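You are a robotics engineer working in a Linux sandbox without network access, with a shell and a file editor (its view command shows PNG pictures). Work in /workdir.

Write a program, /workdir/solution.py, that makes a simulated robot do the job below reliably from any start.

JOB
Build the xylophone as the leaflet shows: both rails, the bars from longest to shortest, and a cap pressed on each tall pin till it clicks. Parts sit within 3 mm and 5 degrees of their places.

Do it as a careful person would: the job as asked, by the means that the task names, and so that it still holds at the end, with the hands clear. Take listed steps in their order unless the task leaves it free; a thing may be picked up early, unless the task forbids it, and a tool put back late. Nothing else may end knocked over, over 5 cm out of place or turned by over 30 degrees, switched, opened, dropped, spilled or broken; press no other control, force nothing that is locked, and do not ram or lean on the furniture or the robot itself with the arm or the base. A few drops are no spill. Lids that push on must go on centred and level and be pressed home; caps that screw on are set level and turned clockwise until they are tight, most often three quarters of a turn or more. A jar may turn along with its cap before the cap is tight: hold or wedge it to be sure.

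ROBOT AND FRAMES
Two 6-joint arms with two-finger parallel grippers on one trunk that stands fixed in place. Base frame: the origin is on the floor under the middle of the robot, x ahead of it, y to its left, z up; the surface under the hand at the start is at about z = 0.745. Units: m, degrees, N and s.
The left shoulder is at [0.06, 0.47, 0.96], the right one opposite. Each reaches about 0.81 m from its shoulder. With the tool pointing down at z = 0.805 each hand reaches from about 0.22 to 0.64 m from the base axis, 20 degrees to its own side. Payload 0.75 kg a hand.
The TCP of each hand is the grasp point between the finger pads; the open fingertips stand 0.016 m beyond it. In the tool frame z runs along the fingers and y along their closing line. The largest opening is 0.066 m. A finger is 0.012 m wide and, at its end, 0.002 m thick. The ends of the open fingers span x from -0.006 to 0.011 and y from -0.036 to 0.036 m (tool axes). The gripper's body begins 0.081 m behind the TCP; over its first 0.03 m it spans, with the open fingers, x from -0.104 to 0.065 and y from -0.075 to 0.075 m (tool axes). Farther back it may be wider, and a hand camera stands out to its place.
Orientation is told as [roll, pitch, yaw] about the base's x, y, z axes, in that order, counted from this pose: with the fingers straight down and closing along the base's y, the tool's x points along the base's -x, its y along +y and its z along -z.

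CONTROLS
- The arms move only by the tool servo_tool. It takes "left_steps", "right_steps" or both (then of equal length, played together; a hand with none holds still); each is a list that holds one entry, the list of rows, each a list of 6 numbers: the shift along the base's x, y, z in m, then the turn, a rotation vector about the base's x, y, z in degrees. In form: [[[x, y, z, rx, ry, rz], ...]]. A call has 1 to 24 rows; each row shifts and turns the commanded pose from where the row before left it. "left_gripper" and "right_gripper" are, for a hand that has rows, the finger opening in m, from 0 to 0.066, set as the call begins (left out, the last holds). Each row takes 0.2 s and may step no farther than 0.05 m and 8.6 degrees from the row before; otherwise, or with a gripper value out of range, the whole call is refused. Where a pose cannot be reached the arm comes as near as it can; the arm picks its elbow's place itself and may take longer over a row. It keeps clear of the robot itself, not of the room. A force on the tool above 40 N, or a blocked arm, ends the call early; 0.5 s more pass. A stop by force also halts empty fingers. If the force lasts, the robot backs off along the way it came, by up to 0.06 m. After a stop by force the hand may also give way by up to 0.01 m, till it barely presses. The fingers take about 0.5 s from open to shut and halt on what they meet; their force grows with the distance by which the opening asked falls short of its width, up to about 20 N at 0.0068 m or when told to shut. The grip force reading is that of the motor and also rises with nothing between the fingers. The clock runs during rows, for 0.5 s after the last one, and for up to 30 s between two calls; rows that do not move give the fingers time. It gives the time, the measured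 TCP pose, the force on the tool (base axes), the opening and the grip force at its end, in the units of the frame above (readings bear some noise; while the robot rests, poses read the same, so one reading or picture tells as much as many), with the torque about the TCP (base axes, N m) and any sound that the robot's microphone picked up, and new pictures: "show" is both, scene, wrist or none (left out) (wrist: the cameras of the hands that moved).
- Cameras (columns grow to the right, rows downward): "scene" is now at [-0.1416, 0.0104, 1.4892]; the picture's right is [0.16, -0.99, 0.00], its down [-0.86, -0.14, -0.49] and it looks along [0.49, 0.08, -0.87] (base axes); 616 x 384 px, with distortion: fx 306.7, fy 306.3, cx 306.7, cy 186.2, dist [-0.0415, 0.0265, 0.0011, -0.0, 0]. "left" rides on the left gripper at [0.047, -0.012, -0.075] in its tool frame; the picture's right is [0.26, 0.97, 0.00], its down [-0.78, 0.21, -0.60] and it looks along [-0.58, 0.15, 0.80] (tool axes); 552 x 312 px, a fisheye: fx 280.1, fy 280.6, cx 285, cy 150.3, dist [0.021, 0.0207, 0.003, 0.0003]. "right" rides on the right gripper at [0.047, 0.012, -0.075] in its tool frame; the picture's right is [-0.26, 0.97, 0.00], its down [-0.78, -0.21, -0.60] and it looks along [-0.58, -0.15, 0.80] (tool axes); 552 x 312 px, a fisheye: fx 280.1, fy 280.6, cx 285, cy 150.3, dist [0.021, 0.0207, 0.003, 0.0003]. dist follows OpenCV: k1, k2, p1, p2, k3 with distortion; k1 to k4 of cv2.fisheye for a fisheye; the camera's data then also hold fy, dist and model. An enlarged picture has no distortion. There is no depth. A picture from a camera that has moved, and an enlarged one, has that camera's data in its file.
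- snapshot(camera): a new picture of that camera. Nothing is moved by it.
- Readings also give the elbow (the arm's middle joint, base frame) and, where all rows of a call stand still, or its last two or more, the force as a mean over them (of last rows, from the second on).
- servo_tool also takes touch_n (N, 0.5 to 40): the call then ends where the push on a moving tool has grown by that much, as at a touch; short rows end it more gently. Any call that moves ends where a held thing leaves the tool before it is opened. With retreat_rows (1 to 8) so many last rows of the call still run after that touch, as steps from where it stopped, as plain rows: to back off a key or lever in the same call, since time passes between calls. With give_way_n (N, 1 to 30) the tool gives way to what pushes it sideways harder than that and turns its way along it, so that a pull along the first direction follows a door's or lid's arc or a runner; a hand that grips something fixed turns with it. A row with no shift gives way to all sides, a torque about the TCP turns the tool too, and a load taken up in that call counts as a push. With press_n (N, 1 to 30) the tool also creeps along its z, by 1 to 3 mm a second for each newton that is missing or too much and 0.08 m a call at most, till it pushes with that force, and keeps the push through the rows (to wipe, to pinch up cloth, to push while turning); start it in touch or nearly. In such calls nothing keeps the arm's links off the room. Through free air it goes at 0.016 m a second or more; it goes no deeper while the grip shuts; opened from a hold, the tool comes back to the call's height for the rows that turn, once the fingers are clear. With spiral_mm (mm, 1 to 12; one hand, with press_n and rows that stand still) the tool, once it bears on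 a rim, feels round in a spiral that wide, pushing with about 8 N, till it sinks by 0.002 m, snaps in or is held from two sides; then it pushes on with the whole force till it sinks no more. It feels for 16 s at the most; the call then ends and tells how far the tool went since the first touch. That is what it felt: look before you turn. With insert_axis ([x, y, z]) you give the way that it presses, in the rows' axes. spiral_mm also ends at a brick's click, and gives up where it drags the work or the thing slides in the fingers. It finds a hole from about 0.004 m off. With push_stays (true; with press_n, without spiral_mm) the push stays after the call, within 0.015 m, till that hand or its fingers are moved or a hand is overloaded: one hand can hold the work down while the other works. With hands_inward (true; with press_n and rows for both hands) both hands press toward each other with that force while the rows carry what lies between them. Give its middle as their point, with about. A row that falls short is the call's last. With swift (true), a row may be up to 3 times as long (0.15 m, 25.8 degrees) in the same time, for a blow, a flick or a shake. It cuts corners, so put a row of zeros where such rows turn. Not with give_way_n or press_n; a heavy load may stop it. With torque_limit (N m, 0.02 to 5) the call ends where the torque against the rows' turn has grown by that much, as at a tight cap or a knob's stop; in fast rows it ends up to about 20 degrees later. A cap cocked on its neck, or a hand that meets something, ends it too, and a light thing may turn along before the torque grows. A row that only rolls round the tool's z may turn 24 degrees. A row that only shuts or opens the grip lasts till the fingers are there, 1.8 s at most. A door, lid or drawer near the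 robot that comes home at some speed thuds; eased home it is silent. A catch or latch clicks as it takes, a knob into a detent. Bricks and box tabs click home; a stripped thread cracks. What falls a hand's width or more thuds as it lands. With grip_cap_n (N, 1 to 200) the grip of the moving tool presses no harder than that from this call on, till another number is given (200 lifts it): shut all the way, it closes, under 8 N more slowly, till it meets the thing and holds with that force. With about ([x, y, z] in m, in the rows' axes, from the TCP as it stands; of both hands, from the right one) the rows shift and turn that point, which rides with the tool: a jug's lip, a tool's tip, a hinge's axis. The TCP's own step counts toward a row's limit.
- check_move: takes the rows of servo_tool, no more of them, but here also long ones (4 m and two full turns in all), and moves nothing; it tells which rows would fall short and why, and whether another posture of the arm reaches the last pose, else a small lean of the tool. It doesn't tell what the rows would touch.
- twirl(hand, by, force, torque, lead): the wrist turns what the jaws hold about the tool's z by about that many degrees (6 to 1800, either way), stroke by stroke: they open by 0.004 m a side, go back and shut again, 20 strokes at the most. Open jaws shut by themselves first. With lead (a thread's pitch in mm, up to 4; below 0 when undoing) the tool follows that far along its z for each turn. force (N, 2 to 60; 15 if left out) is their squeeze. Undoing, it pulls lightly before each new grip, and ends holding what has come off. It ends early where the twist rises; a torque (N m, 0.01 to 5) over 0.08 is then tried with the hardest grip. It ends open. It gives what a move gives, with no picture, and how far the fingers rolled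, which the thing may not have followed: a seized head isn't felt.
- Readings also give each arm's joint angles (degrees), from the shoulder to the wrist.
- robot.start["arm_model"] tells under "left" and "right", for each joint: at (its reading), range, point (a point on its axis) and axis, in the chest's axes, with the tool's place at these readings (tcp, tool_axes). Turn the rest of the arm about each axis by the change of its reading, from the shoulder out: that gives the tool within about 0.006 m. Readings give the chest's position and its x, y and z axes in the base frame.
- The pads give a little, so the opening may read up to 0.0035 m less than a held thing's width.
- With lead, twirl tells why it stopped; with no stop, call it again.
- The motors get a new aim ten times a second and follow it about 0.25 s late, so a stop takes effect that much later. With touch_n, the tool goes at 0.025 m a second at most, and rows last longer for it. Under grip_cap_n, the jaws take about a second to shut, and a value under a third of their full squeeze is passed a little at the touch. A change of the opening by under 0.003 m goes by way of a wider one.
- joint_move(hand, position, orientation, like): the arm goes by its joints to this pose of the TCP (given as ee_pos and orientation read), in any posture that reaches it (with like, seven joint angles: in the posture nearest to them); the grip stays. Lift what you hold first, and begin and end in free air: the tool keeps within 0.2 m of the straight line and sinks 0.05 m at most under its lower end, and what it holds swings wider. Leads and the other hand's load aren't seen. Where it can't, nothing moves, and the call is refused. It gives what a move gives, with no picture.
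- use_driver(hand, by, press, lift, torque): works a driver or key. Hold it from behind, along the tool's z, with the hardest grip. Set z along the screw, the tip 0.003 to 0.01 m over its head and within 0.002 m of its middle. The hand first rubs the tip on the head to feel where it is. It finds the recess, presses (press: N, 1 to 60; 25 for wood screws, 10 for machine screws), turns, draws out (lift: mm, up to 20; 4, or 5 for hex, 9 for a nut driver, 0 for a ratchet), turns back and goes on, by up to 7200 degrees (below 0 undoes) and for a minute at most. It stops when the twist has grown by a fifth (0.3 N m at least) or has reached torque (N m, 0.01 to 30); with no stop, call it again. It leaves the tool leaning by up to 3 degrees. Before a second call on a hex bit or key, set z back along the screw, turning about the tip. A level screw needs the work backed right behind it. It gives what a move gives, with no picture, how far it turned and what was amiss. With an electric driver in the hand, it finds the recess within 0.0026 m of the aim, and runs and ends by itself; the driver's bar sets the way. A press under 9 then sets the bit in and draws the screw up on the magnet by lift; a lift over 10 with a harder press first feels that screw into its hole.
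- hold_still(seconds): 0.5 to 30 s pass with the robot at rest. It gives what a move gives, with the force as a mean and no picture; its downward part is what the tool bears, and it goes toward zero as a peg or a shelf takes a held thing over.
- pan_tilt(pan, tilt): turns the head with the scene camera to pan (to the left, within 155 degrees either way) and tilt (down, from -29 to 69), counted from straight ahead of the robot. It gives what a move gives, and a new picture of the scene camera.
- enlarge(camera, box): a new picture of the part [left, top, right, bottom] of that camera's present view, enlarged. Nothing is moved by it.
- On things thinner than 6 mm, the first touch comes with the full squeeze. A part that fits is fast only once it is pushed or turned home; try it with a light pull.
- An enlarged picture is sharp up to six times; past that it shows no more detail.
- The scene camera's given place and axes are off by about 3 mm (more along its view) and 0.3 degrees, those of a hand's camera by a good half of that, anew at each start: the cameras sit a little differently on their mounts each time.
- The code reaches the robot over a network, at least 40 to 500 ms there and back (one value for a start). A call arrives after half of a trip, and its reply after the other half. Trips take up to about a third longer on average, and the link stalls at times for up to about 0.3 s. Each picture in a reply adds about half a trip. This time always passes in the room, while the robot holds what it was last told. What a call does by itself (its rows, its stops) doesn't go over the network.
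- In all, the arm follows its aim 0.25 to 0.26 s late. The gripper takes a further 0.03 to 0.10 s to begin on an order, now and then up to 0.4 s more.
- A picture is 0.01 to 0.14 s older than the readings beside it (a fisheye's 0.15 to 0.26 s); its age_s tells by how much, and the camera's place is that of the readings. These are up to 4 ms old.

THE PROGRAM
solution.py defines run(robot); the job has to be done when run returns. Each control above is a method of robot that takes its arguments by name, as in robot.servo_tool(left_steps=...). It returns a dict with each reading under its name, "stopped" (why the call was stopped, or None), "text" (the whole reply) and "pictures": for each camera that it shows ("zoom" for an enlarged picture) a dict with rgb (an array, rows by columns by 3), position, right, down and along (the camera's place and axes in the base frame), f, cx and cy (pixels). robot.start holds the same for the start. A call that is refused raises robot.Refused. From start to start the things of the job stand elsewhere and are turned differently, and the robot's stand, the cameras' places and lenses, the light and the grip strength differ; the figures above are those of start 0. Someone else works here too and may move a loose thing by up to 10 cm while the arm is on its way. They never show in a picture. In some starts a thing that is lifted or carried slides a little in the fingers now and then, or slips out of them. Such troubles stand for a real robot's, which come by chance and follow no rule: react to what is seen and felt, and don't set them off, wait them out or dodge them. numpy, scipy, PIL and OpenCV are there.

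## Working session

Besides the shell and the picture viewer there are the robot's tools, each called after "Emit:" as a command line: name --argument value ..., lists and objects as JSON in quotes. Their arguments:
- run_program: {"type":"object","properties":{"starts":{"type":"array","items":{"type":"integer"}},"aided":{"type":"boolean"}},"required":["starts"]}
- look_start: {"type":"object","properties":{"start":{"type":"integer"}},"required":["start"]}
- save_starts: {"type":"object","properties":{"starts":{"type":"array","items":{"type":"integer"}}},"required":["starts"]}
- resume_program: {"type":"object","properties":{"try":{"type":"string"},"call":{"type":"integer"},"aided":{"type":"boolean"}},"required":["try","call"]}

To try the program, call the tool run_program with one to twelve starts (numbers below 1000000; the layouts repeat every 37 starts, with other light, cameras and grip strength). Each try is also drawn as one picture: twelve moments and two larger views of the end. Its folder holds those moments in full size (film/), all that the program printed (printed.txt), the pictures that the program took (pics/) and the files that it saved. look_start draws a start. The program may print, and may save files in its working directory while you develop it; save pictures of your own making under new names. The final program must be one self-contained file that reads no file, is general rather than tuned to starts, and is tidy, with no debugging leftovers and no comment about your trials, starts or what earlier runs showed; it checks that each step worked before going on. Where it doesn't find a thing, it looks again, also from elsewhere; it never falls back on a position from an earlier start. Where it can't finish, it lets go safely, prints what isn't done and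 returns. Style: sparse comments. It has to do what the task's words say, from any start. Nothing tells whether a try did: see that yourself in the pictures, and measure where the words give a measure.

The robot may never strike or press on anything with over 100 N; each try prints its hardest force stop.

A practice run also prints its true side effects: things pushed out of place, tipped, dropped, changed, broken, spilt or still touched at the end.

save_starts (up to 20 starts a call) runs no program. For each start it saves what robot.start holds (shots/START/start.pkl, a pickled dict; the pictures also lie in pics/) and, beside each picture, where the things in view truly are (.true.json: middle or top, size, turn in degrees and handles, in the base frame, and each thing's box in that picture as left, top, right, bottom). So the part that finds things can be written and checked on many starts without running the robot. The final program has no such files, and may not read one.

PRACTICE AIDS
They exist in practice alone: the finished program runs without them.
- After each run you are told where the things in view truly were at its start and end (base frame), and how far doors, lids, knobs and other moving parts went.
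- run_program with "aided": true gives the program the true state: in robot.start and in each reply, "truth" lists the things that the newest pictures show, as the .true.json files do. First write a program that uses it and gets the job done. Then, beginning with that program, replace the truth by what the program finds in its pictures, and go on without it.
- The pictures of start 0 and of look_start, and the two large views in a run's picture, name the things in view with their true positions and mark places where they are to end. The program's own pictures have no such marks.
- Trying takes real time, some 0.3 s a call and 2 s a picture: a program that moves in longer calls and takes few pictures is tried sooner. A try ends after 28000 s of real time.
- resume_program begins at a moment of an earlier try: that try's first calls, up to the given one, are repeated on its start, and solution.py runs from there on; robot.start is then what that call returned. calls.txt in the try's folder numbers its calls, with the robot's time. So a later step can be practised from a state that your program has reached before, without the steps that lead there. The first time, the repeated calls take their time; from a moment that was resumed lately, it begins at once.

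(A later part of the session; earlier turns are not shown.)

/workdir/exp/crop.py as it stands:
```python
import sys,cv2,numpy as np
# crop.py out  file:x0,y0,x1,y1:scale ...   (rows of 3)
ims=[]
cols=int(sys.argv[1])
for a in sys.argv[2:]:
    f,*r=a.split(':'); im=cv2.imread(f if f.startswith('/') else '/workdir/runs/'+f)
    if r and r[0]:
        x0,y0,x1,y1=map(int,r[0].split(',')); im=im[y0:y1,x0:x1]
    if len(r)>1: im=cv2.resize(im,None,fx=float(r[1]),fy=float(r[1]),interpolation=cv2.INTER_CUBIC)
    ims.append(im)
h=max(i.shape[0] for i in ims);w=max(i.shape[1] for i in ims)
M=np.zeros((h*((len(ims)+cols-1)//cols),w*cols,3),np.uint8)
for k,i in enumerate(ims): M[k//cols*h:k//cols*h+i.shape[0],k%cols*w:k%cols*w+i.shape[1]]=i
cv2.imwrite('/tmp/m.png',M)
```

Emit:
run_program --starts '[154,185,187,189,190,191,192,194,195,199,200,204]'

```text
start 154: the program ran to its end; ended at 1135 s after 710 calls; force stops 0; side effects: none; picture: runs/038_start154/film.png
truly, at the start (base frame, m): xylophone base middle [0.534, 0.004, 0.772], turned -92.0 degrees; walnut pin rail middle [0.364, 0.01, 0.776], turned -92.0 degrees; maple pin rail middle [0.417, 0.008, 0.771], turned -92.0 degrees; longest padauk bar middle [0.604, 0.302, 0.762], turned -92.0 degrees; second padauk bar middle [0.49, 0.302, 0.762], turned -92.0 degrees; third padauk bar middle [0.549, 0.36, 0.762], turned -93.0 degrees; fourth padauk bar middle [0.433, 0.296, 0.762], turned -92.0 degrees; fifth padauk bar middle [0.536, -0.297, 0.762], turned 158.0 degrees; sixth padauk bar middle [0.296, -0.33, 0.762], turned -79.0 degrees; seventh padauk bar middle [0.65, -0.318, 0.756], turned -100.0 degrees; shortest padauk bar middle [0.465, -0.402, 0.758], turned -2.0 degrees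; pin cap middle [0.289, 0.074, 0.752], turned 90.0 degrees; pin cap middle [0.405, 0.445, 0.752], turned -98.0 degrees; pin cap middle [0.332, 0.365, 0.763], turned 147.0 degrees; pin cap middle [0.315, 0.034, 0.763], turned -70.0 degrees; pin cap middle [0.282, -0.195, 0.752], turned -4.0 degrees
truly, at the end (base frame, m): xylophone base middle [0.534, -0.002, 0.772], turned -91.0 degrees; walnut pin rail middle [0.493, -0.001, 0.794], turned -88.0 degrees; maple pin rail middle [0.576, -0.002, 0.789], turned -94.0 degrees; longest padauk bar middle [0.537, 0.146, 0.8], turned -1.0 degrees; second padauk bar middle [0.536, 0.103, 0.8], turned -1.0 degrees; third padauk bar middle [0.535, 0.061, 0.8], turned 179.0 degrees; fourth padauk bar middle [0.535, 0.02, 0.8], turned -1.0 degrees; fifth padauk bar middle [0.534, -0.022, 0.8], turned 179.0 degrees; sixth padauk bar middle [0.533, -0.065, 0.8], turned 180.0 degrees; seventh padauk bar middle [0.532, -0.106, 0.8], turned 179.0 degrees; shortest padauk bar middle [0.531, -0.148, 0.8], turned 0.0 degrees; pin cap middle [0.491, 0.062, 0.813], turned -139.0 degrees; pin cap middle [0.488, 0.146, 0.813], turned -144.0 degrees; pin cap middle [0.49, 0.104, 0.813], turned 85.0 degrees; pin cap middle [0.492, 0.02, 0.813], turned -130.0 degrees; pin cap middle [0.497, -0.148, 0.813], turned -55.0 degrees
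Looking again: the fingers are stopped on their way down
Looking again: a cap does not click onto its pin
The xylophone is built.

start 185: the program ran to its end; ended at 1176 s after 625 calls; force stops 0; side effects: none; picture: runs/038_start185/film.png
truly, at the start (base frame, m): xylophone base middle [0.535, -0.02, 0.772], turned -90.0 degrees; walnut pin rail middle [0.365, -0.02, 0.776], turned -90.0 degrees; maple pin rail middle [0.418, -0.02, 0.771], turned -90.0 degrees; longest padauk bar middle [0.62, 0.287, 0.762], turned 65.0 degrees; second padauk bar middle [0.481, 0.276, 0.762], turned -90.0 degrees; third padauk bar middle [0.538, 0.273, 0.762], turned -90.0 degrees; fourth padauk bar middle [0.424, 0.269, 0.762], turned -90.0 degrees; fifth padauk bar middle [0.573, -0.36, 0.762], turned 79.0 degrees; sixth padauk bar middle [0.393, -0.408, 0.762], turned -12.0 degrees; seventh padauk bar middle [0.667, -0.332, 0.758], turned 122.0 degrees; shortest padauk bar middle [0.481, -0.294, 0.762], turned -90.0 degrees; pin cap middle [0.36, 0.184, 0.763], turned -157.0 degrees; pin cap middle [0.306, 0.03, 0.763], turned 110.0 degrees; pin cap middle [0.319, 0.14, 0.763], turned 66.0 degrees; pin cap middle [0.421, 0.389, 0.752], turned -180.0 degrees; pin cap middle [0.326, -0.05, 0.763], turned -55.0 degrees
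truly, at the end (base frame, m): xylophone base middle [0.533, -0.019, 0.772], turned -90.0 degrees; walnut pin rail middle [0.492, -0.019, 0.794], turned -87.0 degrees; maple pin rail middle [0.575, -0.019, 0.789], turned -93.0 degrees; longest padauk bar middle [0.533, 0.128, 0.8], turned 0.0 degrees; second padauk bar middle [0.533, 0.086, 0.8], turned 1.0 degrees; third padauk bar middle [0.533, 0.044, 0.8], turned -1.0 degrees; fourth padauk bar middle [0.533, 0.002, 0.8], turned 0.0 degrees; fifth padauk bar middle [0.533, -0.04, 0.8], turned 0.0 degrees; sixth padauk bar middle [0.533, -0.082, 0.8], turned -179.0 degrees; seventh padauk bar middle [0.533, -0.124, 0.8], turned 180.0 degrees; shortest padauk bar middle [0.533, -0.166, 0.8], turned 180.0 degrees; pin cap middle [0.486, 0.086, 0.813], turned 163.0 degrees; pin cap middle [0.491, 0.002, 0.813], turned -120.0 degrees; pin cap middle [0.488, 0.044, 0.813], turned 7.0 degrees; pin cap middle [0.484, 0.128, 0.813], turned 124.0 degrees; pin cap middle [0.493, -0.04, 0.813], turned -5.0 degrees
Looking again: the fingers are stopped on their way down
The xylophone is built.

start 187: the program ran to its end; ended at 997 s after 628 calls; force stops 0; side effects: none; picture: runs/038_start187/film.png
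truly, at the start (base frame, m): xylophone base middle [0.542, -0.016, 0.772], turned -91.0 degrees; walnut pin rail middle [0.372, -0.014, 0.776], turned -91.0 degrees; maple pin rail middle [0.424, -0.045, 0.771], turned 84.0 degrees; longest padauk bar middle [0.605, 0.283, 0.762], turned -91.0 degrees; second padauk bar middle [0.491, 0.281, 0.762], turned -91.0 degrees; third padauk bar middle [0.548, 0.276, 0.762], turned -91.0 degrees; fourth padauk bar middle [0.422, 0.388, 0.762], turned 97.0 degrees; fifth padauk bar middle [0.579, -0.399, 0.762], turned -178.0 degrees; sixth padauk bar middle [0.426, -0.311, 0.762], turned -85.0 degrees; seventh padauk bar middle [0.676, -0.306, 0.758], turned -151.0 degrees; shortest padauk bar middle [0.382, -0.433, 0.758], turned -161.0 degrees; pin cap middle [0.311, 0.14, 0.763], turned 76.0 degrees; pin cap middle [0.359, 0.213, 0.763], turned 140.0 degrees; pin cap middle [0.286, 0.284, 0.752], turned -163.0 degrees; pin cap middle [0.341, 0.343, 0.763], turned -95.0 degrees; pin cap middle [0.296, -0.352, 0.752], turned 90.0 degrees
truly, at the end (base frame, m): xylophone base middle [0.54, -0.017, 0.772], turned -91.0 degrees; walnut pin rail middle [0.499, -0.016, 0.794], turned -88.0 degrees; maple pin rail middle [0.582, -0.018, 0.789], turned 86.0 degrees; longest padauk bar middle [0.543, 0.13, 0.8], turned -2.0 degrees; second padauk bar middle [0.542, 0.088, 0.8], turned 179.0 degrees; third padauk bar middle [0.541, 0.046, 0.8], turned -2.0 degrees; fourth padauk bar middle [0.54, 0.003, 0.8], turned -1.0 degrees; fifth padauk bar middle [0.539, -0.038, 0.8], turned 179.0 degrees; sixth padauk bar middle [0.538, -0.08, 0.8], turned 179.0 degrees; seventh padauk bar middle [0.538, -0.122, 0.8], turned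 179.0 degrees; shortest padauk bar middle [0.537, -0.164, 0.8], turned -1.0 degrees; pin cap middle [0.494, 0.131, 0.813], turned 5.0 degrees; pin cap middle [0.498, 0.005, 0.813], turned 100.0 degrees; pin cap middle [0.497, 0.047, 0.813], turned 47.0 degrees; pin cap middle [0.496, 0.089, 0.813], turned -146.0 degrees; pin cap middle [0.503, -0.163, 0.813], turned -42.0 degrees
The xylophone is built.

start 189: the program ran to its end; ended at 1493 s after 899 calls; force stops 0; side effects: none; picture: runs/038_start189/film.png
truly, at the start (base frame, m): xylophone base middle [0.535, -0.02, 0.772], turned -90.0 degrees; walnut pin rail middle [0.365, -0.02, 0.776], turned -90.0 degrees; maple pin rail middle [0.418, -0.02, 0.771], turned -90.0 degrees; longest padauk bar middle [0.62, 0.303, 0.762], turned 103.0 degrees; second padauk bar middle [0.481, 0.276, 0.762], turned -90.0 degrees; third padauk bar middle [0.538, 0.273, 0.762], turned -90.0 degrees; fourth padauk bar middle [0.424, 0.269, 0.762], turned -90.0 degrees; fifth padauk bar middle [0.69, -0.306, 0.757], turned -41.0 degrees; sixth padauk bar middle [0.491, -0.306, 0.762], turned -27.0 degrees; seventh padauk bar middle [0.595, -0.298, 0.762], turned -90.0 degrees; shortest padauk bar middle [0.348, -0.369, 0.762], turned -130.0 degrees; pin cap middle [0.311, -0.046, 0.763], turned -18.0 degrees; pin cap middle [0.515, 0.388, 0.752], turned -69.0 degrees; pin cap middle [0.323, 0.328, 0.763], turned -92.0 degrees; pin cap middle [0.445, 0.402, 0.752], turned 80.0 degrees; pin cap middle [0.292, 0.041, 0.752], turned -92.0 degrees
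truly, at the end (base frame, m): xylophone base middle [0.534, -0.022, 0.772], turned -91.0 degrees; walnut pin rail middle [0.493, -0.021, 0.794], turned -88.0 degrees; maple pin rail middle [0.576, -0.022, 0.789], turned -94.0 degrees; longest padauk bar middle [0.535, 0.125, 0.8], turned 179.0 degrees; second padauk bar middle [0.535, 0.083, 0.8], turned 179.0 degrees; third padauk bar middle [0.535, 0.041, 0.8], turned 179.0 degrees; fourth padauk bar middle [0.534, -0.001, 0.8], turned -1.0 degrees; fifth padauk bar middle [0.534, -0.042, 0.8], turned -1.0 degrees; sixth padauk bar middle [0.534, -0.085, 0.8], turned 179.0 degrees; seventh padauk bar middle [0.533, -0.127, 0.8], turned 179.0 degrees; shortest padauk bar middle [0.533, -0.169, 0.8], turned -1.0 degrees; pin cap middle [0.494, -0.042, 0.813], turned -69.0 degrees; pin cap middle [0.489, 0.084, 0.813], turned 21.0 degrees; pin cap middle [0.49, 0.042, 0.813], turned -152.0 degrees; pin cap middle [0.487, 0.126, 0.813], turned 20.0 degrees; pin cap middle [0.492, 0.0, 0.813], turned 60.0 degrees
Looking again: a cap does not click onto its pin
Looking again: the fingers are stopped on their way down
The xylophone is built.

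start 190: the program ran to its end; ended at 1056 s after 597 calls; force stops 0; side effects: none; picture: runs/038_start190/film.png
truly, at the start (base frame, m): xylophone base middle [0.535, -0.02, 0.772], turned -90.0 degrees; walnut pin rail middle [0.365, -0.02, 0.776], turned -90.0 degrees; maple pin rail middle [0.418, -0.02, 0.771], turned -90.0 degrees; longest padauk bar middle [0.632, 0.372, 0.762], turned -78.0 degrees; second padauk bar middle [0.481, 0.276, 0.762], turned -90.0 degrees; third padauk bar middle [0.474, 0.407, 0.757], turned 14.0 degrees; fourth padauk bar middle [0.327, 0.248, 0.762], turned -94.0 degrees; fifth padauk bar middle [0.538, -0.305, 0.762], turned -90.0 degrees; sixth padauk bar middle [0.427, -0.332, 0.762], turned -176.0 degrees; seventh padauk bar middle [0.654, -0.337, 0.76], turned 136.0 degrees; shortest padauk bar middle [0.36, -0.44, 0.759], turned -141.0 degrees; pin cap middle [0.326, -0.069, 0.763], turned -138.0 degrees; pin cap middle [0.289, 0.039, 0.752], turned -94.0 degrees; pin cap middle [0.408, 0.279, 0.763], turned -50.0 degrees; pin cap middle [0.569, -0.405, 0.763], turned 69.0 degrees; pin cap middle [0.502, -0.26, 0.763], turned 32.0 degrees
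truly, at the end (base frame, m): xylophone base middle [0.534, -0.02, 0.772], turned -90.0 degrees; walnut pin rail middle [0.492, -0.02, 0.794], turned -88.0 degrees; maple pin rail middle [0.576, -0.021, 0.789], turned -93.0 degrees; longest padauk bar middle [0.535, 0.127, 0.8], turned 0.0 degrees; second padauk bar middle [0.534, 0.084, 0.8], turned 180.0 degrees; third padauk bar middle [0.534, 0.042, 0.8], turned 179.0 degrees; fourth padauk bar middle [0.534, 0.001, 0.8], turned 179.0 degrees; fifth padauk bar middle [0.533, -0.041, 0.8], turned 180.0 degrees; sixth padauk bar middle [0.533, -0.083, 0.8], turned -1.0 degrees; seventh padauk bar middle [0.533, -0.126, 0.8], turned 180.0 degrees; shortest padauk bar middle [0.532, -0.167, 0.8], turned -1.0 degrees; pin cap middle [0.491, 0.001, 0.813], turned -18.0 degrees; pin cap middle [0.49, 0.043, 0.813], turned 53.0 degrees; pin cap middle [0.486, 0.127, 0.813], turned 139.0 degrees; pin cap middle [0.488, 0.085, 0.813], turned -71.0 degrees
The xylophone is built.

start 191: the program ran to its end; ended at 995 s after 613 calls; force stops 0; side effects: none; picture: runs/038_start191/film.png
truly, at the start (base frame, m): xylophone base middle [0.534, 0.004, 0.772], turned -92.0 degrees; walnut pin rail middle [0.364, 0.01, 0.776], turned -92.0 degrees; maple pin rail middle [0.417, 0.008, 0.771], turned -92.0 degrees; longest padauk bar middle [0.604, 0.302, 0.762], turned -92.0 degrees; second padauk bar middle [0.49, 0.302, 0.762], turned -92.0 degrees; third padauk bar middle [0.549, 0.36, 0.762], turned -93.0 degrees; fourth padauk bar middle [0.433, 0.296, 0.762], turned -92.0 degrees; fifth padauk bar middle [0.536, -0.297, 0.762], turned 158.0 degrees; sixth padauk bar middle [0.296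, -0.33, 0.762], turned -79.0 degrees; seventh padauk bar middle [0.65, -0.318, 0.756], turned -100.0 degrees; shortest padauk bar middle [0.465, -0.402, 0.758], turned -2.0 degrees; pin cap middle [0.289, 0.074, 0.752], turned 90.0 degrees; pin cap middle [0.405, 0.445, 0.752], turned -98.0 degrees; pin cap middle [0.332, 0.365, 0.763], turned 147.0 degrees; pin cap middle [0.315, 0.034, 0.763], turned -70.0 degrees; pin cap middle [0.282, -0.195, 0.752], turned -4.0 degrees
truly, at the end (base frame, m): xylophone base middle [0.534, 0.005, 0.772], turned -92.0 degrees; walnut pin rail middle [0.492, 0.006, 0.794], turned -89.0 degrees; maple pin rail middle [0.575, 0.003, 0.789], turned -94.0 degrees; longest padauk bar middle [0.537, 0.152, 0.8], turned -2.0 degrees; second padauk bar middle [0.536, 0.109, 0.8], turned -2.0 degrees; third padauk bar middle [0.535, 0.067, 0.8], turned 178.0 degrees; fourth padauk bar middle [0.534, 0.026, 0.8], turned -2.0 degrees; fifth padauk bar middle [0.533, -0.016, 0.8], turned 178.0 degrees; sixth padauk bar middle [0.532, -0.058, 0.8], turned 178.0 degrees; seventh padauk bar middle [0.53, -0.1, 0.8], turned 178.0 degrees; shortest padauk bar middle [0.529, -0.142, 0.8], turned -2.0 degrees; pin cap middle [0.492, 0.027, 0.813], turned -120.0 degrees; pin cap middle [0.49, 0.111, 0.813], turned -130.0 degrees; pin cap middle [0.491, 0.069, 0.813], turned 84.0 degrees; pin cap middle [0.493, -0.015, 0.813], turned -22.0 degrees; pin cap middle [0.489, 0.153, 0.813], turned -26.0 degrees
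The xylophone is built.

start 192: the program ran to its end; ended at 1371 s after 693 calls; force stops 0; side effects: none; picture: runs/038_start192/film.png
truly, at the start (base frame, m): xylophone base middle [0.531, 0.005, 0.772], turned -89.0 degrees; walnut pin rail middle [0.361, 0.001, 0.776], turned -89.0 degrees; maple pin rail middle [0.414, 0.002, 0.771], turned -89.0 degrees; longest padauk bar middle [0.56, 0.252, 0.762], turned 4.0 degrees; second padauk bar middle [0.489, 0.381, 0.762], turned -75.0 degrees; third padauk bar middle [0.355, 0.404, 0.762], turned -100.0 degrees; fourth padauk bar middle [0.413, 0.291, 0.762], turned -89.0 degrees; fifth padauk bar middle [0.535, -0.336, 0.762], turned -91.0 degrees; sixth padauk bar middle [0.426, -0.28, 0.762], turned -89.0 degrees; seventh padauk bar middle [0.597, -0.272, 0.762], turned -89.0 degrees; shortest padauk bar middle [0.294, -0.314, 0.757], turned -89.0 degrees; pin cap middle [0.625, 0.074, 0.763], turned -36.0 degrees; pin cap middle [0.314, -0.036, 0.763], turned 32.0 degrees; pin cap middle [0.29, 0.449, 0.752], turned -42.0 degrees; pin cap middle [0.278, 0.34, 0.752], turned -21.0 degrees; pin cap middle [0.484, -0.361, 0.763], turned -96.0 degrees
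truly, at the end (base frame, m): xylophone base middle [0.519, 0.004, 0.772], turned -91.0 degrees; walnut pin rail middle [0.478, 0.004, 0.794], turned -88.0 degrees; maple pin rail middle [0.561, 0.003, 0.789], turned -93.0 degrees; longest padauk bar middle [0.52, 0.15, 0.8], turned -1.0 degrees; second padauk bar middle [0.52, 0.108, 0.8], turned 0.0 degrees; third padauk bar middle [0.52, 0.066, 0.8], turned 0.0 degrees; fourth padauk bar middle [0.519, 0.024, 0.8], turned -1.0 degrees; fifth padauk bar middle [0.518, -0.017, 0.8], turned 179.0 degrees; sixth padauk bar middle [0.518, -0.06, 0.8], turned 180.0 degrees; seventh padauk bar middle [0.518, -0.102, 0.8], turned -180.0 degrees; shortest padauk bar middle [0.517, -0.143, 0.8], turned 0.0 degrees; pin cap middle [0.625, 0.074, 0.763], turned -36.0 degrees; pin cap middle [0.477, 0.025, 0.813], turned 103.0 degrees; pin cap middle [0.475, 0.067, 0.813], turned 138.0 degrees; pin cap middle [0.472, 0.151, 0.813], turned -71.0 degrees; pin cap middle [0.48, -0.059, 0.813], turned -37.0 degrees
Looking again: a cap is not where it was
Looking again: bar 6 is not where it was
Looking again: the next part is not found or not in reach
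Looking again: the next part is not found or not in reach
Looking again: the next part is not found or not in reach
Looking again: the next part is not found or not in reach
Looking again: the next part is not found or not in reach
Looking again: the next part is not found or not in reach
Looking again: the next part is not found or not in reach
Looking again: the next part is not found or not in reach
Not fitted: 1 of the caps

start 194: the program ran to its end; ended at 843 s after 556 calls; force stops 0; side effects: none; picture: runs/038_start194/film.png
truly, at the start (base frame, m): xylophone base middle [0.535, 0.03, 0.772], turned -90.0 degrees; walnut pin rail middle [0.325, 0.014, 0.776], turned 80.0 degrees; maple pin rail middle [0.418, 0.03, 0.771], turned -90.0 degrees; longest padauk bar middle [0.595, 0.33, 0.762], turned -90.0 degrees; second padauk bar middle [0.328, 0.398, 0.762], turned -88.0 degrees; third padauk bar middle [0.521, 0.371, 0.762], turned -79.0 degrees; fourth padauk bar middle [0.424, 0.319, 0.762], turned -90.0 degrees; fifth padauk bar middle [0.538, -0.255, 0.762], turned -90.0 degrees; sixth padauk bar middle [0.408, -0.402, 0.751], turned 174.0 degrees; seventh padauk bar middle [0.651, -0.278, 0.76], turned 134.0 degrees; shortest padauk bar middle [0.481, -0.244, 0.762], turned -90.0 degrees; pin cap middle [0.386, 0.138, 0.763], turned 2.0 degrees; pin cap middle [0.484, 0.24, 0.763], turned -4.0 degrees; pin cap middle [0.383, 0.412, 0.763], turned -20.0 degrees; pin cap middle [0.661, 0.287, 0.752], turned 61.0 degrees; pin cap middle [0.408, -0.345, 0.763], turned 62.0 degrees
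truly, at the end (base frame, m): xylophone base middle [0.533, 0.031, 0.772], turned -90.0 degrees; walnut pin rail middle [0.491, 0.031, 0.794], turned 93.0 degrees; maple pin rail middle [0.575, 0.031, 0.789], turned -92.0 degrees; longest padauk bar middle [0.532, 0.178, 0.8], turned 0.0 degrees; second padauk bar middle [0.532, 0.137, 0.8], turned 180.0 degrees; third padauk bar middle [0.532, 0.094, 0.8], turned 0.0 degrees; fourth padauk bar middle [0.533, 0.052, 0.8], turned 180.0 degrees; fifth padauk bar middle [0.533, 0.011, 0.8], turned 180.0 degrees; sixth padauk bar middle [0.533, -0.031, 0.8], turned 0.0 degrees; seventh padauk bar middle [0.534, -0.073, 0.8], turned 180.0 degrees; shortest padauk bar middle [0.534, -0.115, 0.8], turned 180.0 degrees; pin cap middle [0.484, 0.178, 0.813], turned 2.0 degrees; pin cap middle [0.49, 0.052, 0.813], turned -13.0 degrees; pin cap middle [0.486, 0.136, 0.813], turned -52.0 degrees; pin cap middle [0.488, 0.094, 0.813], turned 60.0 degrees; pin cap middle [0.497, -0.074, 0.813], turned 3.0 degrees
The xylophone is built.

start 195: the program ran to its end; ended at 1051 s after 579 calls; force stops 0; side effects: none; picture: runs/038_start195/film.png
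truly, at the start (base frame, m): xylophone base middle [0.523, 0.063, 0.772], turned -90.0 degrees; walnut pin rail middle [0.289, 0.191, 0.776], turned 90.0 degrees; maple pin rail middle [0.406, 0.062, 0.771], turned -90.0 degrees; longest padauk bar middle [0.582, 0.363, 0.762], turned -90.0 degrees; second padauk bar middle [0.468, 0.359, 0.762], turned -90.0 degrees; third padauk bar middle [0.528, 0.406, 0.762], turned -83.0 degrees; fourth padauk bar middle [0.387, 0.378, 0.762], turned 119.0 degrees; fifth padauk bar middle [0.526, -0.223, 0.762], turned -90.0 degrees; sixth padauk bar middle [0.292, -0.112, 0.762], turned -79.0 degrees; seventh padauk bar middle [0.588, -0.246, 0.762], turned 109.0 degrees; shortest padauk bar middle [0.469, -0.212, 0.762], turned -90.0 degrees; pin cap middle [0.362, 0.113, 0.763], turned 60.0 degrees; pin cap middle [0.396, 0.503, 0.752], turned -75.0 degrees; pin cap middle [0.663, 0.437, 0.752], turned 23.0 degrees; pin cap middle [0.325, 0.209, 0.763], turned 115.0 degrees; pin cap middle [0.307, -0.345, 0.752], turned 1.0 degrees
truly, at the end (base frame, m): xylophone base middle [0.522, 0.063, 0.772], turned -90.0 degrees; walnut pin rail middle [0.481, 0.063, 0.794], turned -87.0 degrees; maple pin rail middle [0.564, 0.062, 0.789], turned -93.0 degrees; longest padauk bar middle [0.522, 0.209, 0.8], turned 0.0 degrees; second padauk bar middle [0.522, 0.167, 0.8], turned 0.0 degrees; third padauk bar middle [0.522, 0.125, 0.8], turned 180.0 degrees; fourth padauk bar middle [0.522, 0.084, 0.8], turned 0.0 degrees; fifth padauk bar middle [0.522, 0.041, 0.8], turned -180.0 degrees; sixth padauk bar middle [0.522, -0.001, 0.8], turned 180.0 degrees; seventh padauk bar middle [0.522, -0.043, 0.8], turned 0.0 degrees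; shortest padauk bar middle [0.522, -0.084, 0.8], turned -180.0 degrees; pin cap middle [0.482, 0.042, 0.813], turned 30.0 degrees; pin cap middle [0.476, 0.168, 0.813], turned -125.0 degrees; pin cap middle [0.478, 0.126, 0.813], turned 5.0 degrees; pin cap middle [0.48, 0.084, 0.813], turned 56.0 degrees; pin cap middle [0.474, 0.21, 0.813], turned 167.0 degrees
The xylophone is built.

start 199: the program ran to its end; ended at 1076 s after 595 calls; force stops 0; side effects: none; picture: runs/038_start199/film.png
truly, at the start (base frame, m): xylophone base middle [0.535, -0.02, 0.772], turned -90.0 degrees; walnut pin rail middle [0.365, -0.02, 0.776], turned -90.0 degrees; maple pin rail middle [0.418, -0.02, 0.771], turned -90.0 degrees; longest padauk bar middle [0.622, 0.311, 0.762], turned 103.0 degrees; second padauk bar middle [0.481, 0.276, 0.762], turned -90.0 degrees; third padauk bar middle [0.538, 0.273, 0.762], turned -90.0 degrees; fourth padauk bar middle [0.43, 0.317, 0.762], turned 82.0 degrees; fifth padauk bar middle [0.385, -0.438, 0.758], turned 11.0 degrees; sixth padauk bar middle [0.305, -0.305, 0.762], turned 76.0 degrees; seventh padauk bar middle [0.627, -0.327, 0.762], turned 38.0 degrees; shortest padauk bar middle [0.468, -0.335, 0.762], turned -117.0 degrees; pin cap middle [0.301, 0.14, 0.763], turned 123.0 degrees; pin cap middle [0.637, 0.199, 0.763], turned -70.0 degrees; pin cap middle [0.309, 0.375, 0.763], turned -180.0 degrees; pin cap middle [0.327, 0.175, 0.763], turned -101.0 degrees; pin cap middle [0.628, -0.242, 0.763], turned -171.0 degrees
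truly, at the end (base frame, m): xylophone base middle [0.533, -0.021, 0.772], turned -90.0 degrees; walnut pin rail middle [0.491, -0.02, 0.794], turned -88.0 degrees; maple pin rail middle [0.574, -0.022, 0.789], turned -93.0 degrees; longest padauk bar middle [0.534, 0.126, 0.8], turned 179.0 degrees; second padauk bar middle [0.534, 0.084, 0.8], turned -1.0 degrees; third padauk bar middle [0.534, 0.042, 0.8], turned -1.0 degrees; fourth padauk bar middle [0.533, 0.0, 0.8], turned -2.0 degrees; fifth padauk bar middle [0.533, -0.042, 0.8], turned 179.0 degrees; sixth padauk bar middle [0.533, -0.083, 0.8], turned 179.0 degrees; seventh padauk bar middle [0.532, -0.126, 0.8], turned -1.0 degrees; shortest padauk bar middle [0.532, -0.168, 0.8], turned 180.0 degrees; pin cap middle [0.485, 0.127, 0.813], turned 43.0 degrees; pin cap middle [0.489, 0.043, 0.813], turned -71.0 degrees; pin cap middle [0.487, 0.085, 0.813], turned 108.0 degrees; pin cap middle [0.49, 0.001, 0.813], turned -162.0 degrees; pin cap middle [0.496, -0.125, 0.813], turned -171.0 degrees
The xylophone is built.

start 200: the program ran to its end; ended at 963 s after 594 calls; force stops 0; side effects: none; picture: runs/038_start200/film.png
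truly, at the start (base frame, m): xylophone base middle [0.535, -0.07, 0.772], turned -90.0 degrees; walnut pin rail middle [0.365, -0.07, 0.776], turned -90.0 degrees; maple pin rail middle [0.418, -0.07, 0.771], turned -90.0 degrees; longest padauk bar middle [0.595, 0.23, 0.762], turned -90.0 degrees; second padauk bar middle [0.489, 0.298, 0.762], turned 90.0 degrees; third padauk bar middle [0.538, 0.223, 0.762], turned -90.0 degrees; fourth padauk bar middle [0.424, 0.219, 0.762], turned -90.0 degrees; fifth padauk bar middle [0.538, -0.355, 0.762], turned -90.0 degrees; sixth padauk bar middle [0.424, -0.352, 0.762], turned -90.0 degrees; seventh padauk bar middle [0.626, -0.359, 0.762], turned 147.0 degrees; shortest padauk bar middle [0.473, -0.388, 0.762], turned -82.0 degrees; pin cap middle [0.292, 0.148, 0.752], turned 90.0 degrees; pin cap middle [0.334, -0.115, 0.763], turned 126.0 degrees; pin cap middle [0.333, 0.209, 0.763], turned -1.0 degrees; pin cap middle [0.287, 0.323, 0.752], turned 136.0 degrees; pin cap middle [0.314, -0.198, 0.763], turned 107.0 degrees
truly, at the end (base frame, m): xylophone base middle [0.534, -0.07, 0.772], turned -90.0 degrees; walnut pin rail middle [0.493, -0.069, 0.794], turned -87.0 degrees; maple pin rail middle [0.576, -0.07, 0.789], turned -93.0 degrees; longest padauk bar middle [0.534, 0.078, 0.8], turned -1.0 degrees; second padauk bar middle [0.534, 0.035, 0.8], turned -1.0 degrees; third padauk bar middle [0.534, -0.006, 0.8], turned -1.0 degrees; fourth padauk bar middle [0.534, -0.049, 0.8], turned 0.0 degrees; fifth padauk bar middle [0.534, -0.091, 0.8], turned 180.0 degrees; sixth padauk bar middle [0.533, -0.133, 0.8], turned 179.0 degrees; seventh padauk bar middle [0.533, -0.176, 0.8], turned 179.0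 degrees; shortest padauk bar middle [0.533, -0.217, 0.8], turned 179.0 degrees; pin cap middle [0.498, -0.174, 0.813], turned -162.0 degrees; pin cap middle [0.49, -0.006, 0.813], turned 146.0 degrees; pin cap middle [0.488, 0.036, 0.813], turned -51.0 degrees; pin cap middle [0.486, 0.078, 0.813], turned -64.0 degrees; pin cap middle [0.492, -0.048, 0.813], turned -166.0 degrees
Looking again: a cap is not where it was
The xylophone is built.

start 204: the program ran to its end; ended at 1281 s after 692 calls; force stops 0; side effects: none; picture: runs/038_start204/film.png
truly, at the start (base frame, m): xylophone base middle [0.536, -0.011, 0.772], turned -91.0 degrees; walnut pin rail middle [0.366, -0.009, 0.776], turned -91.0 degrees; maple pin rail middle [0.419, -0.009, 0.771], turned -91.0 degrees; longest padauk bar middle [0.601, 0.288, 0.762], turned -91.0 degrees; second padauk bar middle [0.487, 0.286, 0.762], turned -91.0 degrees; third padauk bar middle [0.55, 0.358, 0.762], turned -90.0 degrees; fourth padauk bar middle [0.332, 0.41, 0.76], turned -91.0 degrees; fifth padauk bar middle [0.535, -0.296, 0.762], turned -91.0 degrees; sixth padauk bar middle [0.36, -0.332, 0.762], turned -51.0 degrees; seventh padauk bar middle [0.592, -0.29, 0.762], turned -91.0 degrees; shortest padauk bar middle [0.478, -0.284, 0.762], turned -91.0 degrees; pin cap middle [0.315, 0.214, 0.763], turned -97.0 degrees; pin cap middle [0.388, 0.281, 0.763], turned -157.0 degrees; pin cap middle [0.314, 0.104, 0.763], turned -113.0 degrees; pin cap middle [0.413, 0.19, 0.763], turned -137.0 degrees; pin cap middle [0.579, -0.386, 0.763], turned 50.0 degrees
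truly, at the end (base frame, m): xylophone base middle [0.536, -0.012, 0.772], turned -91.0 degrees; walnut pin rail middle [0.494, -0.011, 0.794], turned -88.0 degrees; maple pin rail middle [0.577, -0.013, 0.789], turned -94.0 degrees; longest padauk bar middle [0.538, 0.134, 0.8], turned -1.0 degrees; second padauk bar middle [0.537, 0.093, 0.8], turned 179.0 degrees; third padauk bar middle [0.536, 0.051, 0.8], turned 179.0 degrees; fourth padauk bar middle [0.535, 0.009, 0.8], turned -1.0 degrees; fifth padauk bar middle [0.534, -0.033, 0.8], turned 179.0 degrees; sixth padauk bar middle [0.534, -0.075, 0.8], turned 180.0 degrees; seventh padauk bar middle [0.533, -0.117, 0.8], turned 179.0 degrees; shortest padauk bar middle [0.532, -0.159, 0.8], turned 179.0 degrees; pin cap middle [0.491, 0.094, 0.813], turned -48.0 degrees; pin cap middle [0.489, 0.136, 0.813], turned -128.0 degrees; pin cap middle [0.493, 0.01, 0.813], turned -144.0 degrees; pin cap middle [0.492, 0.052, 0.813], turned -68.0 degrees; pin cap middle [0.497, -0.116, 0.813], turned 39.0 degrees
Looking again: bar 4 has slid in the fingers too far for the arm's reach
Looking again: the part slipped out of the fingers
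Looking again: a cap does not click onto its pin
The xylophone is built.
```

```bash
cd /workdir/runs/038_start192; grep -E "MOVE|TROUBLE|survey |lump|sight a cap|look around|FAILED|END" log.txt | cut -c1-170 | head -90
```

```text
survey 18 loose; 8 caps []
MOVE a cap left from 0.612,0.061,0.774 t0 to 0.32,0.02,-140 u-2 z10 l30 c1 gap26 call12 t12
sight a cap 0.52 17 0.65 bla:0.52 [1.3 19.1 6.5 14.9 88.8 0.0]
  pic 5 sight a cap
TROUBLE a cap is not where it was
survey 17 loose; 7 caps []
MOVE the maple rail left from 0.422,-0.008,0.756 t1 to seat u-91 z9 l30 c0 gap30 call42 t109
MOVE the walnut rail right from 0.370,-0.010,0.756 t1 to seat u-91 z9 l30 c0 gap30 call72 t166
MOVE bar 1 left from 0.568,0.241,0.756 t0 to seat u-49 z9 l30 c1 gap38 call117 t286
MOVE bar 2 left from 0.496,0.369,0.756 t0 to seat u-47 z9 l30 c0 gap38 call149 t341
MOVE bar 3 left from 0.364,0.393,0.754 t8 to seat u-44 z9 l18 c1 gap38 call182 t398
MOVE bar 4 left from 0.421,0.280,0.756 t0 to seat u-42 z9 l18 c1 gap38 call215 t462
MOVE bar 5 right from 0.545,-0.348,0.756 t0 to seat u-40 z9 l18 c1 gap38 call246 t518
MOVE bar 6 right from 0.435,-0.290,0.756 t0 to seat u-38 z9 l30 c0 gap38 call281 t573
TROUBLE bar 6 is not where it was
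survey 10 loose; 7 caps []
MOVE bar 6 right from 0.533,-0.269,0.756 t0 to seat u-38 z9 l30 c0 gap38 call297 t602
MOVE bar 7 right from 0.605,-0.283,0.756 t0 to seat u-36 z9 l30 c0 gap38 call324 t659
MOVE bar 8 right from 0.305,-0.322,0.755 t34 to 0.38,-0.01,90 u0 z9 l39 c10 gap43 call353 t737 skew-12,-8
MOVE bar 8 right from 0.383,-0.011,0.756 t0 to seat u0 z9 l30 c2 gap38 call370 t781
MOVE a cap right from 0.485,-0.451,0.745 t0 to seat u-2 z10 l30 c0 gap26 call398 t828
sight a cap 1.00 47 0.15 bla:1.00 [-0.7 -0.3 -0.2 0.0 0.0 -0.0]
  pic 102 sight a cap
MOVE a cap right from 0.397,-0.394,0.756 t0 to seat u-2 z10 l30 c0 gap26 call425 t873
sight a cap 0.98 46 0.18 bla:0.98 [-0.4 0.1 -0.2 -0.0 0.0 0.0]
  pic 107 sight a cap
MOVE a cap right from 0.494,-0.372,0.756 t0 to seat u-2 z10 l30 c0 gap26 call446 t908
sight a cap 0.98 45 0.21 bla:0.98 [-0.3 -0.3 -0.2 -0.0 0.0 0.0]
  pic 111 sight a cap
MOVE a cap right from 0.315,-0.094,0.756 t0 to seat u-2 z10 l30 c0 gap26 call465 t935
sight a cap 1.00 46 0.30 bla:1.00 [0.8 1.2 -0.2 0.0 0.0 -0.0]
  pic 115 sight a cap
MOVE a cap right from 0.321,-0.045,0.756 t0 to seat u-2 z10 l30 c0 gap26 call495 t983
sight a cap 0.96 45 0.27 bla:0.96 [0.6 0.7 -0.2 -0.0 -0.0 0.0]
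  pic 120 sight a cap
MOVE a cap left from 0.286,0.328,0.745 t0 to seat u-0 z10 l3 c4 gap26 call522 t1020
sight a cap 0.98 50 0.35 bla:0.98 [0.5 -1.1 -0.2 0.0 0.0 0.0]
  pic 124 sight a cap
MOVE a cap left from 0.300,0.438,0.745 t0 to seat u-2 z10 l30 c0 gap26 call545 t1058
sight a cap 0.82 41 0.58 bla:0.82 [1.1 -5.6 6.5 -89.8 -6.2 -0.0]
  pic 129 sight a cap
MOVE a cap left from 0.303,0.442,0.752 t90 to 0.36,-0.04,-90 u-2 z8 l66 c7 gap26 call548 t1061
sight a cap 1.00 61 0.43 bla:1.00 [-0.1 1.4 -0.8 -0.3 -0.0 -0.0]
  pic 131 sight a cap
MOVE a cap right from 0.364,-0.041,0.756 t0 to seat u-2 z10 l30 c0 gap26 call563 t1098
sight a cap 0.98 45 0.33 bla:0.98 [-1.4 2.5 0.0 -0.0 0.0 -0.0]
  pic 133 sight a cap
TROUBLE the next part is not found or not in reach
survey 0 loose; 7 caps []
look around 1 loose; 8 caps
TROUBLE the next part is not found or not in reach
survey 0 loose; 7 caps []
look around 1 loose; 8 caps
TROUBLE the next part is not found or not in reach
survey 0 loose; 7 caps []
look around 1 loose; 8 caps
TROUBLE the next part is not found or not in reach
survey 0 loose; 7 caps []
look around 1 loose; 8 caps
TROUBLE the next part is not found or not in reach
survey 0 loose; 7 caps []
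look around 1 loose; 8 caps
TROUBLE the next part is not found or not in reach
survey 0 loose; 7 caps []
look around 1 loose; 8 caps
TROUBLE the next part is not found or not in reach
survey 0 loose; 7 caps []
look around 1 loose; 8 caps
TROUBLE the next part is not found or not in reach
FAILED ['1 of the caps']
END calls 693 clock 1370.70 real 2769.43 cpu 240.90
```

```bash
cd /workdir/runs/038_start192; head -40 log.txt | cut -c1-200; cd /workdir; python3 exp/crop.py 2 038_start192/d001.jpg 038_start192/d005.jpg
```

```text
travel left 25 [-0.6 -0.5 -1.3 -0.2 -0.2 0.3]
travel right 17 [-2.3 0.3 -0.1 -0.2 0.1 0.1]
survey 18 loose; 8 caps []
  pic 1 survey
MOVE a cap left from 0.612,0.061,0.774 t0 to 0.32,0.02,-140 u-2 z10 l30 c1 gap26 call12 t12
travel left 26 [-4.1 -2.1 0.2 -0.0 -0.3 -0.3]
fingers 0.88 99 [46.9 -12.8 -77.7]
orient 0.86 563 [12.9 -0.9 1.8 3.0 -0.0 -2.4] True [-0.0 1.0 -1.1 1.0 1.0 2.8] [6.8 -5.3 3.3]
  pic 2 orient
travel left 33 [-0.0 -0.1 -0.1 -0.0 0.1 0.1]
orient 0.86 813 [-3.6 -5.0 1.2 -0.3 0.9 -0.9] True [-0.5 1.0 -1.7 0.8 2.3 2.6] [10.1 -4.6 0.6]
  pic 3 orient
travel left 24 [-0.3 -0.8 0.9 -0.2 -0.0 -0.2]
orient 0.78 737 [2.0 -0.7 0.9 0.2 -0.0 -0.4] True [-0.6 0.8 -1.3 0.8 2.1 2.6] [11.9 -5.3 0.8]
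  pic 4 orient
travel left 31 [1.2 0.2 -0.4 0.4 -0.2 0.2]
orient 0.81 133 [0.9 -0.8 -2.6 0.1 1.0 -0.1] True
  cap [46.0 44.7 43.0 42.8] tilt 90.00 level 774.00 -0.04
sight a cap 0.52 17 0.65 bla:0.52 [1.3 19.1 6.5 14.9 88.8 0.0]
  pic 5 sight a cap
TROUBLE a cap is not where it was
travel left 22 [1.1 -1.5 2.7 0.2 0.5 0.0]
survey 17 loose; 7 caps []
  pic 6 survey
MOVE the maple rail left from 0.422,-0.008,0.756 t1 to seat u-91 z9 l30 c0 gap30 call42 t109
travel left 21 [-0.3 2.2 -0.4 -0.1 0.0 0.3]
orient 0.86 564 [-0.6 -0.6 0.2 -0.4 -0.3 -0.1] True
  near the walnut rail 0.90 182 [-0.4 -0.6 -0.3 -1.3 -0.1 0.2]
sight the maple rail 0.96 281 0.40 bra:0.89 gre:0.97 hol:1.00 map:0.98 [-0.1 0.4 -0.3 -1.0 0.2 0.1]
  pic 7 sight the maple rail
  down 1.34 [3.0 -1.4 4.4]
  at grip 0.81 [-0.9 0.1 -0.0 -0.2 0.1 -0.3]
  gripped 17.00 [-0.8 -0.3 -0.2 -0.3 0.2 -0.3]
held 0.88 246 0.49 bra:0.81 gre:0.89 hol:0.62 map:0.99 [0.1 0.3 -0.1 -0.0 -0.2 0.0] gap 17.00
  pic 8 held
travel left 11 [3.4 1.5 -0.1 0.0 0.3 0.6]
held 0.60 166 0.59 bra:0.89 gre:0.75 hol:0.69 map:0.08 [0.1 -0.1 0.1 0.1 0.0 -0.1] gap 17.00
base 1.00 61 0.12 woo:1.00 [-0.7 0.7 -0.4 0.0 -0.0 -0.1]
  pic 9 base
  misses [-2.3 1.7 28.9 -2.3 4.0 27.4]
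```

View /tmp/m.png

```text
read_image /tmp/m.png failed: ret.returncode=1, ret.stderr=b'convert: the picture is 4800x750 pixels; each side may be at most 4096\n'
```

```bash
cd /workdir; cat exp/crop.py; python3 exp/crop.py 2 038_start192/d001.jpg:0,0,2400,1500:0.4 038_start192/d005.jpg:0,0,552,552:1; python3 -c "
from PIL import Image
for n in ('d001','d005'): print(Image.open('runs/038_start192/%s.jpg'%n).size)"
```

```text
import sys,cv2,numpy as np
# crop.py out  file:x0,y0,x1,y1:scale ...   (rows of 3)
ims=[]
cols=int(sys.argv[1])
for a in sys.argv[2:]:
    f,*r=a.split(':'); im=cv2.imread(f if f.startswith('/') else '/workdir/runs/'+f)
    if r and r[0]:
        x0,y0,x1,y1=map(int,r[0].split(',')); im=im[y0:y1,x0:x1]
    if len(r)>1: im=cv2.resize(im,None,fx=float(r[1]),fy=float(r[1]),interpolation=cv2.INTER_CUBIC)
    ims.append(im)
h=max(i.shape[0] for i in ims);w=max(i.shape[1] for i in ims)
M=np.zeros((h*((len(ims)+cols-1)//cols),w*cols,3),np.uint8)
for k,i in enumerate(ims): M[k//cols*h:k//cols*h+i.shape[0],k%cols*w:k%cols*w+i.shape[1]]=i
cv2.imwrite('/tmp/m.png',M)
(2400, 750)
(552, 552)
```

```bash
cd /workdir; python3 exp/crop.py 2 038_start192/d001.jpg:800,100,1400,600:1.1 038_start192/d005.jpg
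```

```text
(no output)
```

View /tmp/m.png

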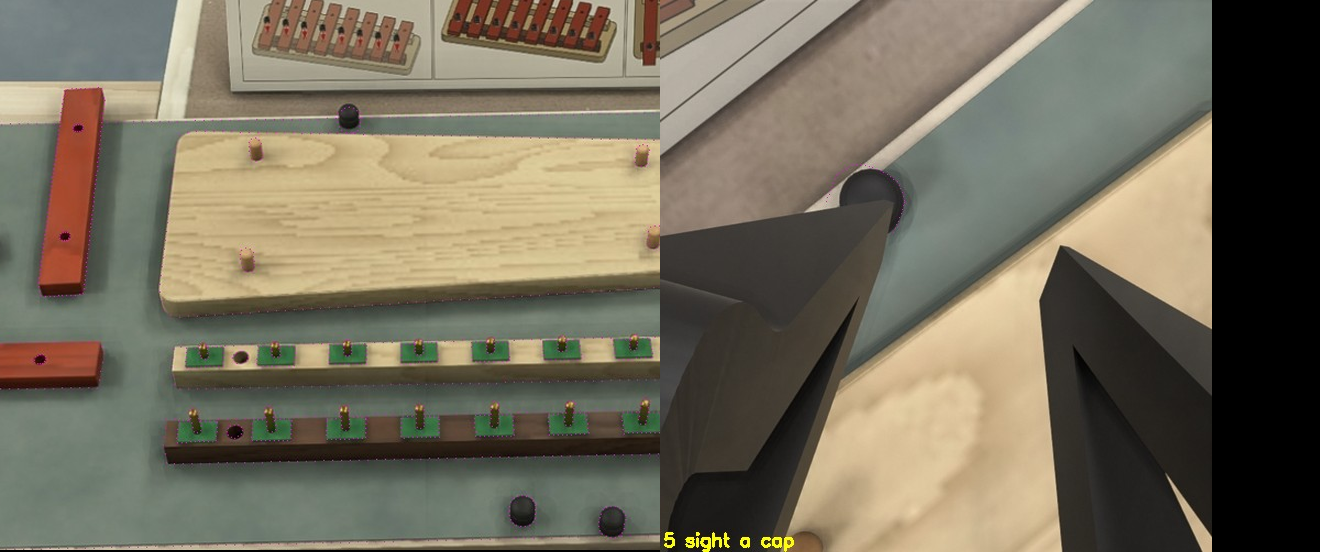

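```bash
cd /workdir; grep -n "LEVELS" src/*.py; sed -n 1,110p src/f_survey.py
```

```text
src/f_survey.py:6:LEVELS = (MAT + BASE_H + PAD_TOP + BAR_H, MAT + BASE_H, MAT + BAR_H, MAT, TABLE)
src/f_survey.py:273:            under = [ground.height(self.lifted(seen, z, level + CAP_R), 0.004) - level for level in LEVELS]
src/f_survey.py:274:            level = next(level for level, h in zip(LEVELS, under) if -2 * MM < h < (0.009 if level > MAT else 1))
src/h_job.py:107:    places = [view.on_plane(view.project(seen), level + CAP_H / 2) for level in LEVELS]


# ---------------------------------------------------------------- finding the parts

RIM = 3.5 * MM
LEVELS = (MAT + BASE_H + PAD_TOP + BAR_H, MAT + BASE_H, MAT + BAR_H, MAT, TABLE)
SHARP = 1400.0
SHEET = np.array([-1200, -350]), (2400, 750)


def stitch(tiles):
    corner, size = SHEET
    sheet = np.zeros((size[1], size[0], 3), np.uint8)
    for tile in tiles:
        k = SHARP / tile["f"]
        M = np.c_[k * np.eye(2), -k * np.array([tile["cx"], tile["cy"]]) - corner]
        cv2.warpAffine(np.ascontiguousarray(tile["rgb"][..., :3]), M, size, sheet, cv2.INTER_LINEAR, cv2.BORDER_TRANSPARENT)
    return View({**tiles[-1], "rgb": sheet, "f": SHARP, "cx": -corner[0], "cy": -corner[1]})


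def panorama(robot, tilt):
    """One sharp picture of the whole table, pieced together from enlarged ones of the head camera."""
    pic = robot.pan_tilt(pan=0, tilt=tilt)["pictures"]["scene"]
    size, tiles = np.array(pic["rgb"].shape[1::-1]), []
    for v in (-160, 205):
        for u in (-885, -295, 295, 885):
            d = np.array([u, v]) / SHARP
            middle = np.array([pic["cx"], pic["cy"]]) + pic["f"] * d * np.polyval([*pic["dist"][1::-1], 1], d @ d)
            box = np.clip(middle + np.array([[-0.5], [0.5]]) * size * pic["f"] / SHARP, 0, size)
            tiles.append(robot.enlarge(camera="scene", box=[int(round(b)) for b in box.ravel()])["pictures"]["zoom"])
    return stitch(tiles)


def opened(mask, radius):
    return cv2.morphologyEx(mask.astype(np.uint8), cv2.MORPH_OPEN, disc(radius))


def blobs(mask, least):
    """The places of the cells of each connected patch larger than least (m2), the largest first."""
    count, labels, stats, _ = cv2.connectedComponentsWithStats(mask.astype(np.uint8))
    order = sorted(range(1, count), key=lambda k: -stats[k, 4])
    return [np.argwhere(labels == k) * CELL + CORNER for k in order if stats[k, 4] * CELL ** 2 > least]


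def rectangle(P):
    """Middle, heading of the long side, length and width of the smallest rectangle round the points."""
    middle, (a, b), angle = cv2.minAreaRect(P.astype(np.float32))
    return np.array(middle), angle * DEG + (np.pi / 2 if a < b else 0), max(a, b), min(a, b)


def strip(P, width):
    """The strip of that width that holds most points: its middle, heading, length and which points."""
    best = (-1,)
    for yaw in np.arange(180) * DEG:
        v = P @ [-np.sin(yaw), np.cos(yaw)]
        k = int(width / MM)
        counts = np.convolve(np.bincount(((v - v.min()) / MM).astype(int)), np.r_[np.ones(k), -np.ones(4)])
        if counts.max() > best[0]:
            best = (counts.max(), yaw, v, v.min() + (counts.argmax() + 1 - k / 2) * MM)
    _, yaw, v, level = best
    held = np.abs(v - level) < width / 2
    along, across = np.array([np.cos(yaw), np.sin(yaw)]), np.array([-np.sin(yaw), np.cos(yaw)])
    u = P[np.abs(v - level) < width / 3] @ along if np.any(np.abs(v - level) < width / 3) else P[held] @ along
    return along * (u.min() + u.max()) / 2 + across * v[held].mean(), yaw, np.ptp(u), np.abs(v - level) < 0.8 * width


def resting(part, T, ground):
    """T lowered and tipped till the part lies on the ground."""
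    corners = apply(T, part.body) - T[:3, 3]
    P = corners[np.argsort(corners[:, 2])[:len(corners) // 2]]
    P = np.vstack([P, (P[:, None] + P[None]).reshape(-1, 3) / 2])
    middle = P.mean(0)
    heights = ground.height(P + T[:3, 3], 0)
    plane = linprog([1, 0, 0], -np.c_[np.ones(len(P)), (P - middle)[:, :2]], -heights, bounds=[(0, 2), (-0.9, 0.9), (-0.9, 0.9)]).x
    R = rot(np.cross(EZ, unit([-plane[1], -plane[2], 1])))
    return pose([*(T[:2, 3] + middle[:2]), plane[0]]) @ pose(-R @ middle, R @ T[:3, :3])


class Search:
    """Looks for parts in one picture, through maps of it as seen from above."""

    def __init__(self, view):
        self.view, self.known = view, []

    def above(self, img, z):
        at = np.moveaxis(np.indices(CELLS), 0, -1) * CELL + CORNER
        uv = self.view.project(np.dstack([at, np.full(CELLS, z)]))
        near = self.view.inside(uv) & (at[..., 0] > 0.2) & (at[..., 0] < 0.8)
        return self.view.sample(img, uv) * near.reshape(CELLS + (1,) * (img.ndim - 2))

    def free(self, mask, z, kinds=None):
        """The mask from above, without the known things (of those kinds)."""
        taken = self.view.hidden.copy()
        for kind, V in self.known:
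            if kinds is None or kind in kinds:
                self.view.paint(taken, V)
        return self.above((mask * (cv2.dilate(taken, np.ones((7, 7))) == 0)).astype(np.float32), z) > 0.5

    def take(self, T, shapes):
        for kind, V in moved(inv(self.view.T) @ T, shapes):
            self.known.append((kind, V))
            if kind == "red":
                self.view.paint(self.view.backdrop, V)

    def lay(self, T, shapes, sigma, reach=(14, 9, 5, 3, 2)):
        fit = fit_pose(self.view, inv(self.view.T) @ T, shapes, sigma, reach)
        fit.T = self.view.T @ fit.C
        return fit

    def lifted(self, xy, z, new_z):
```

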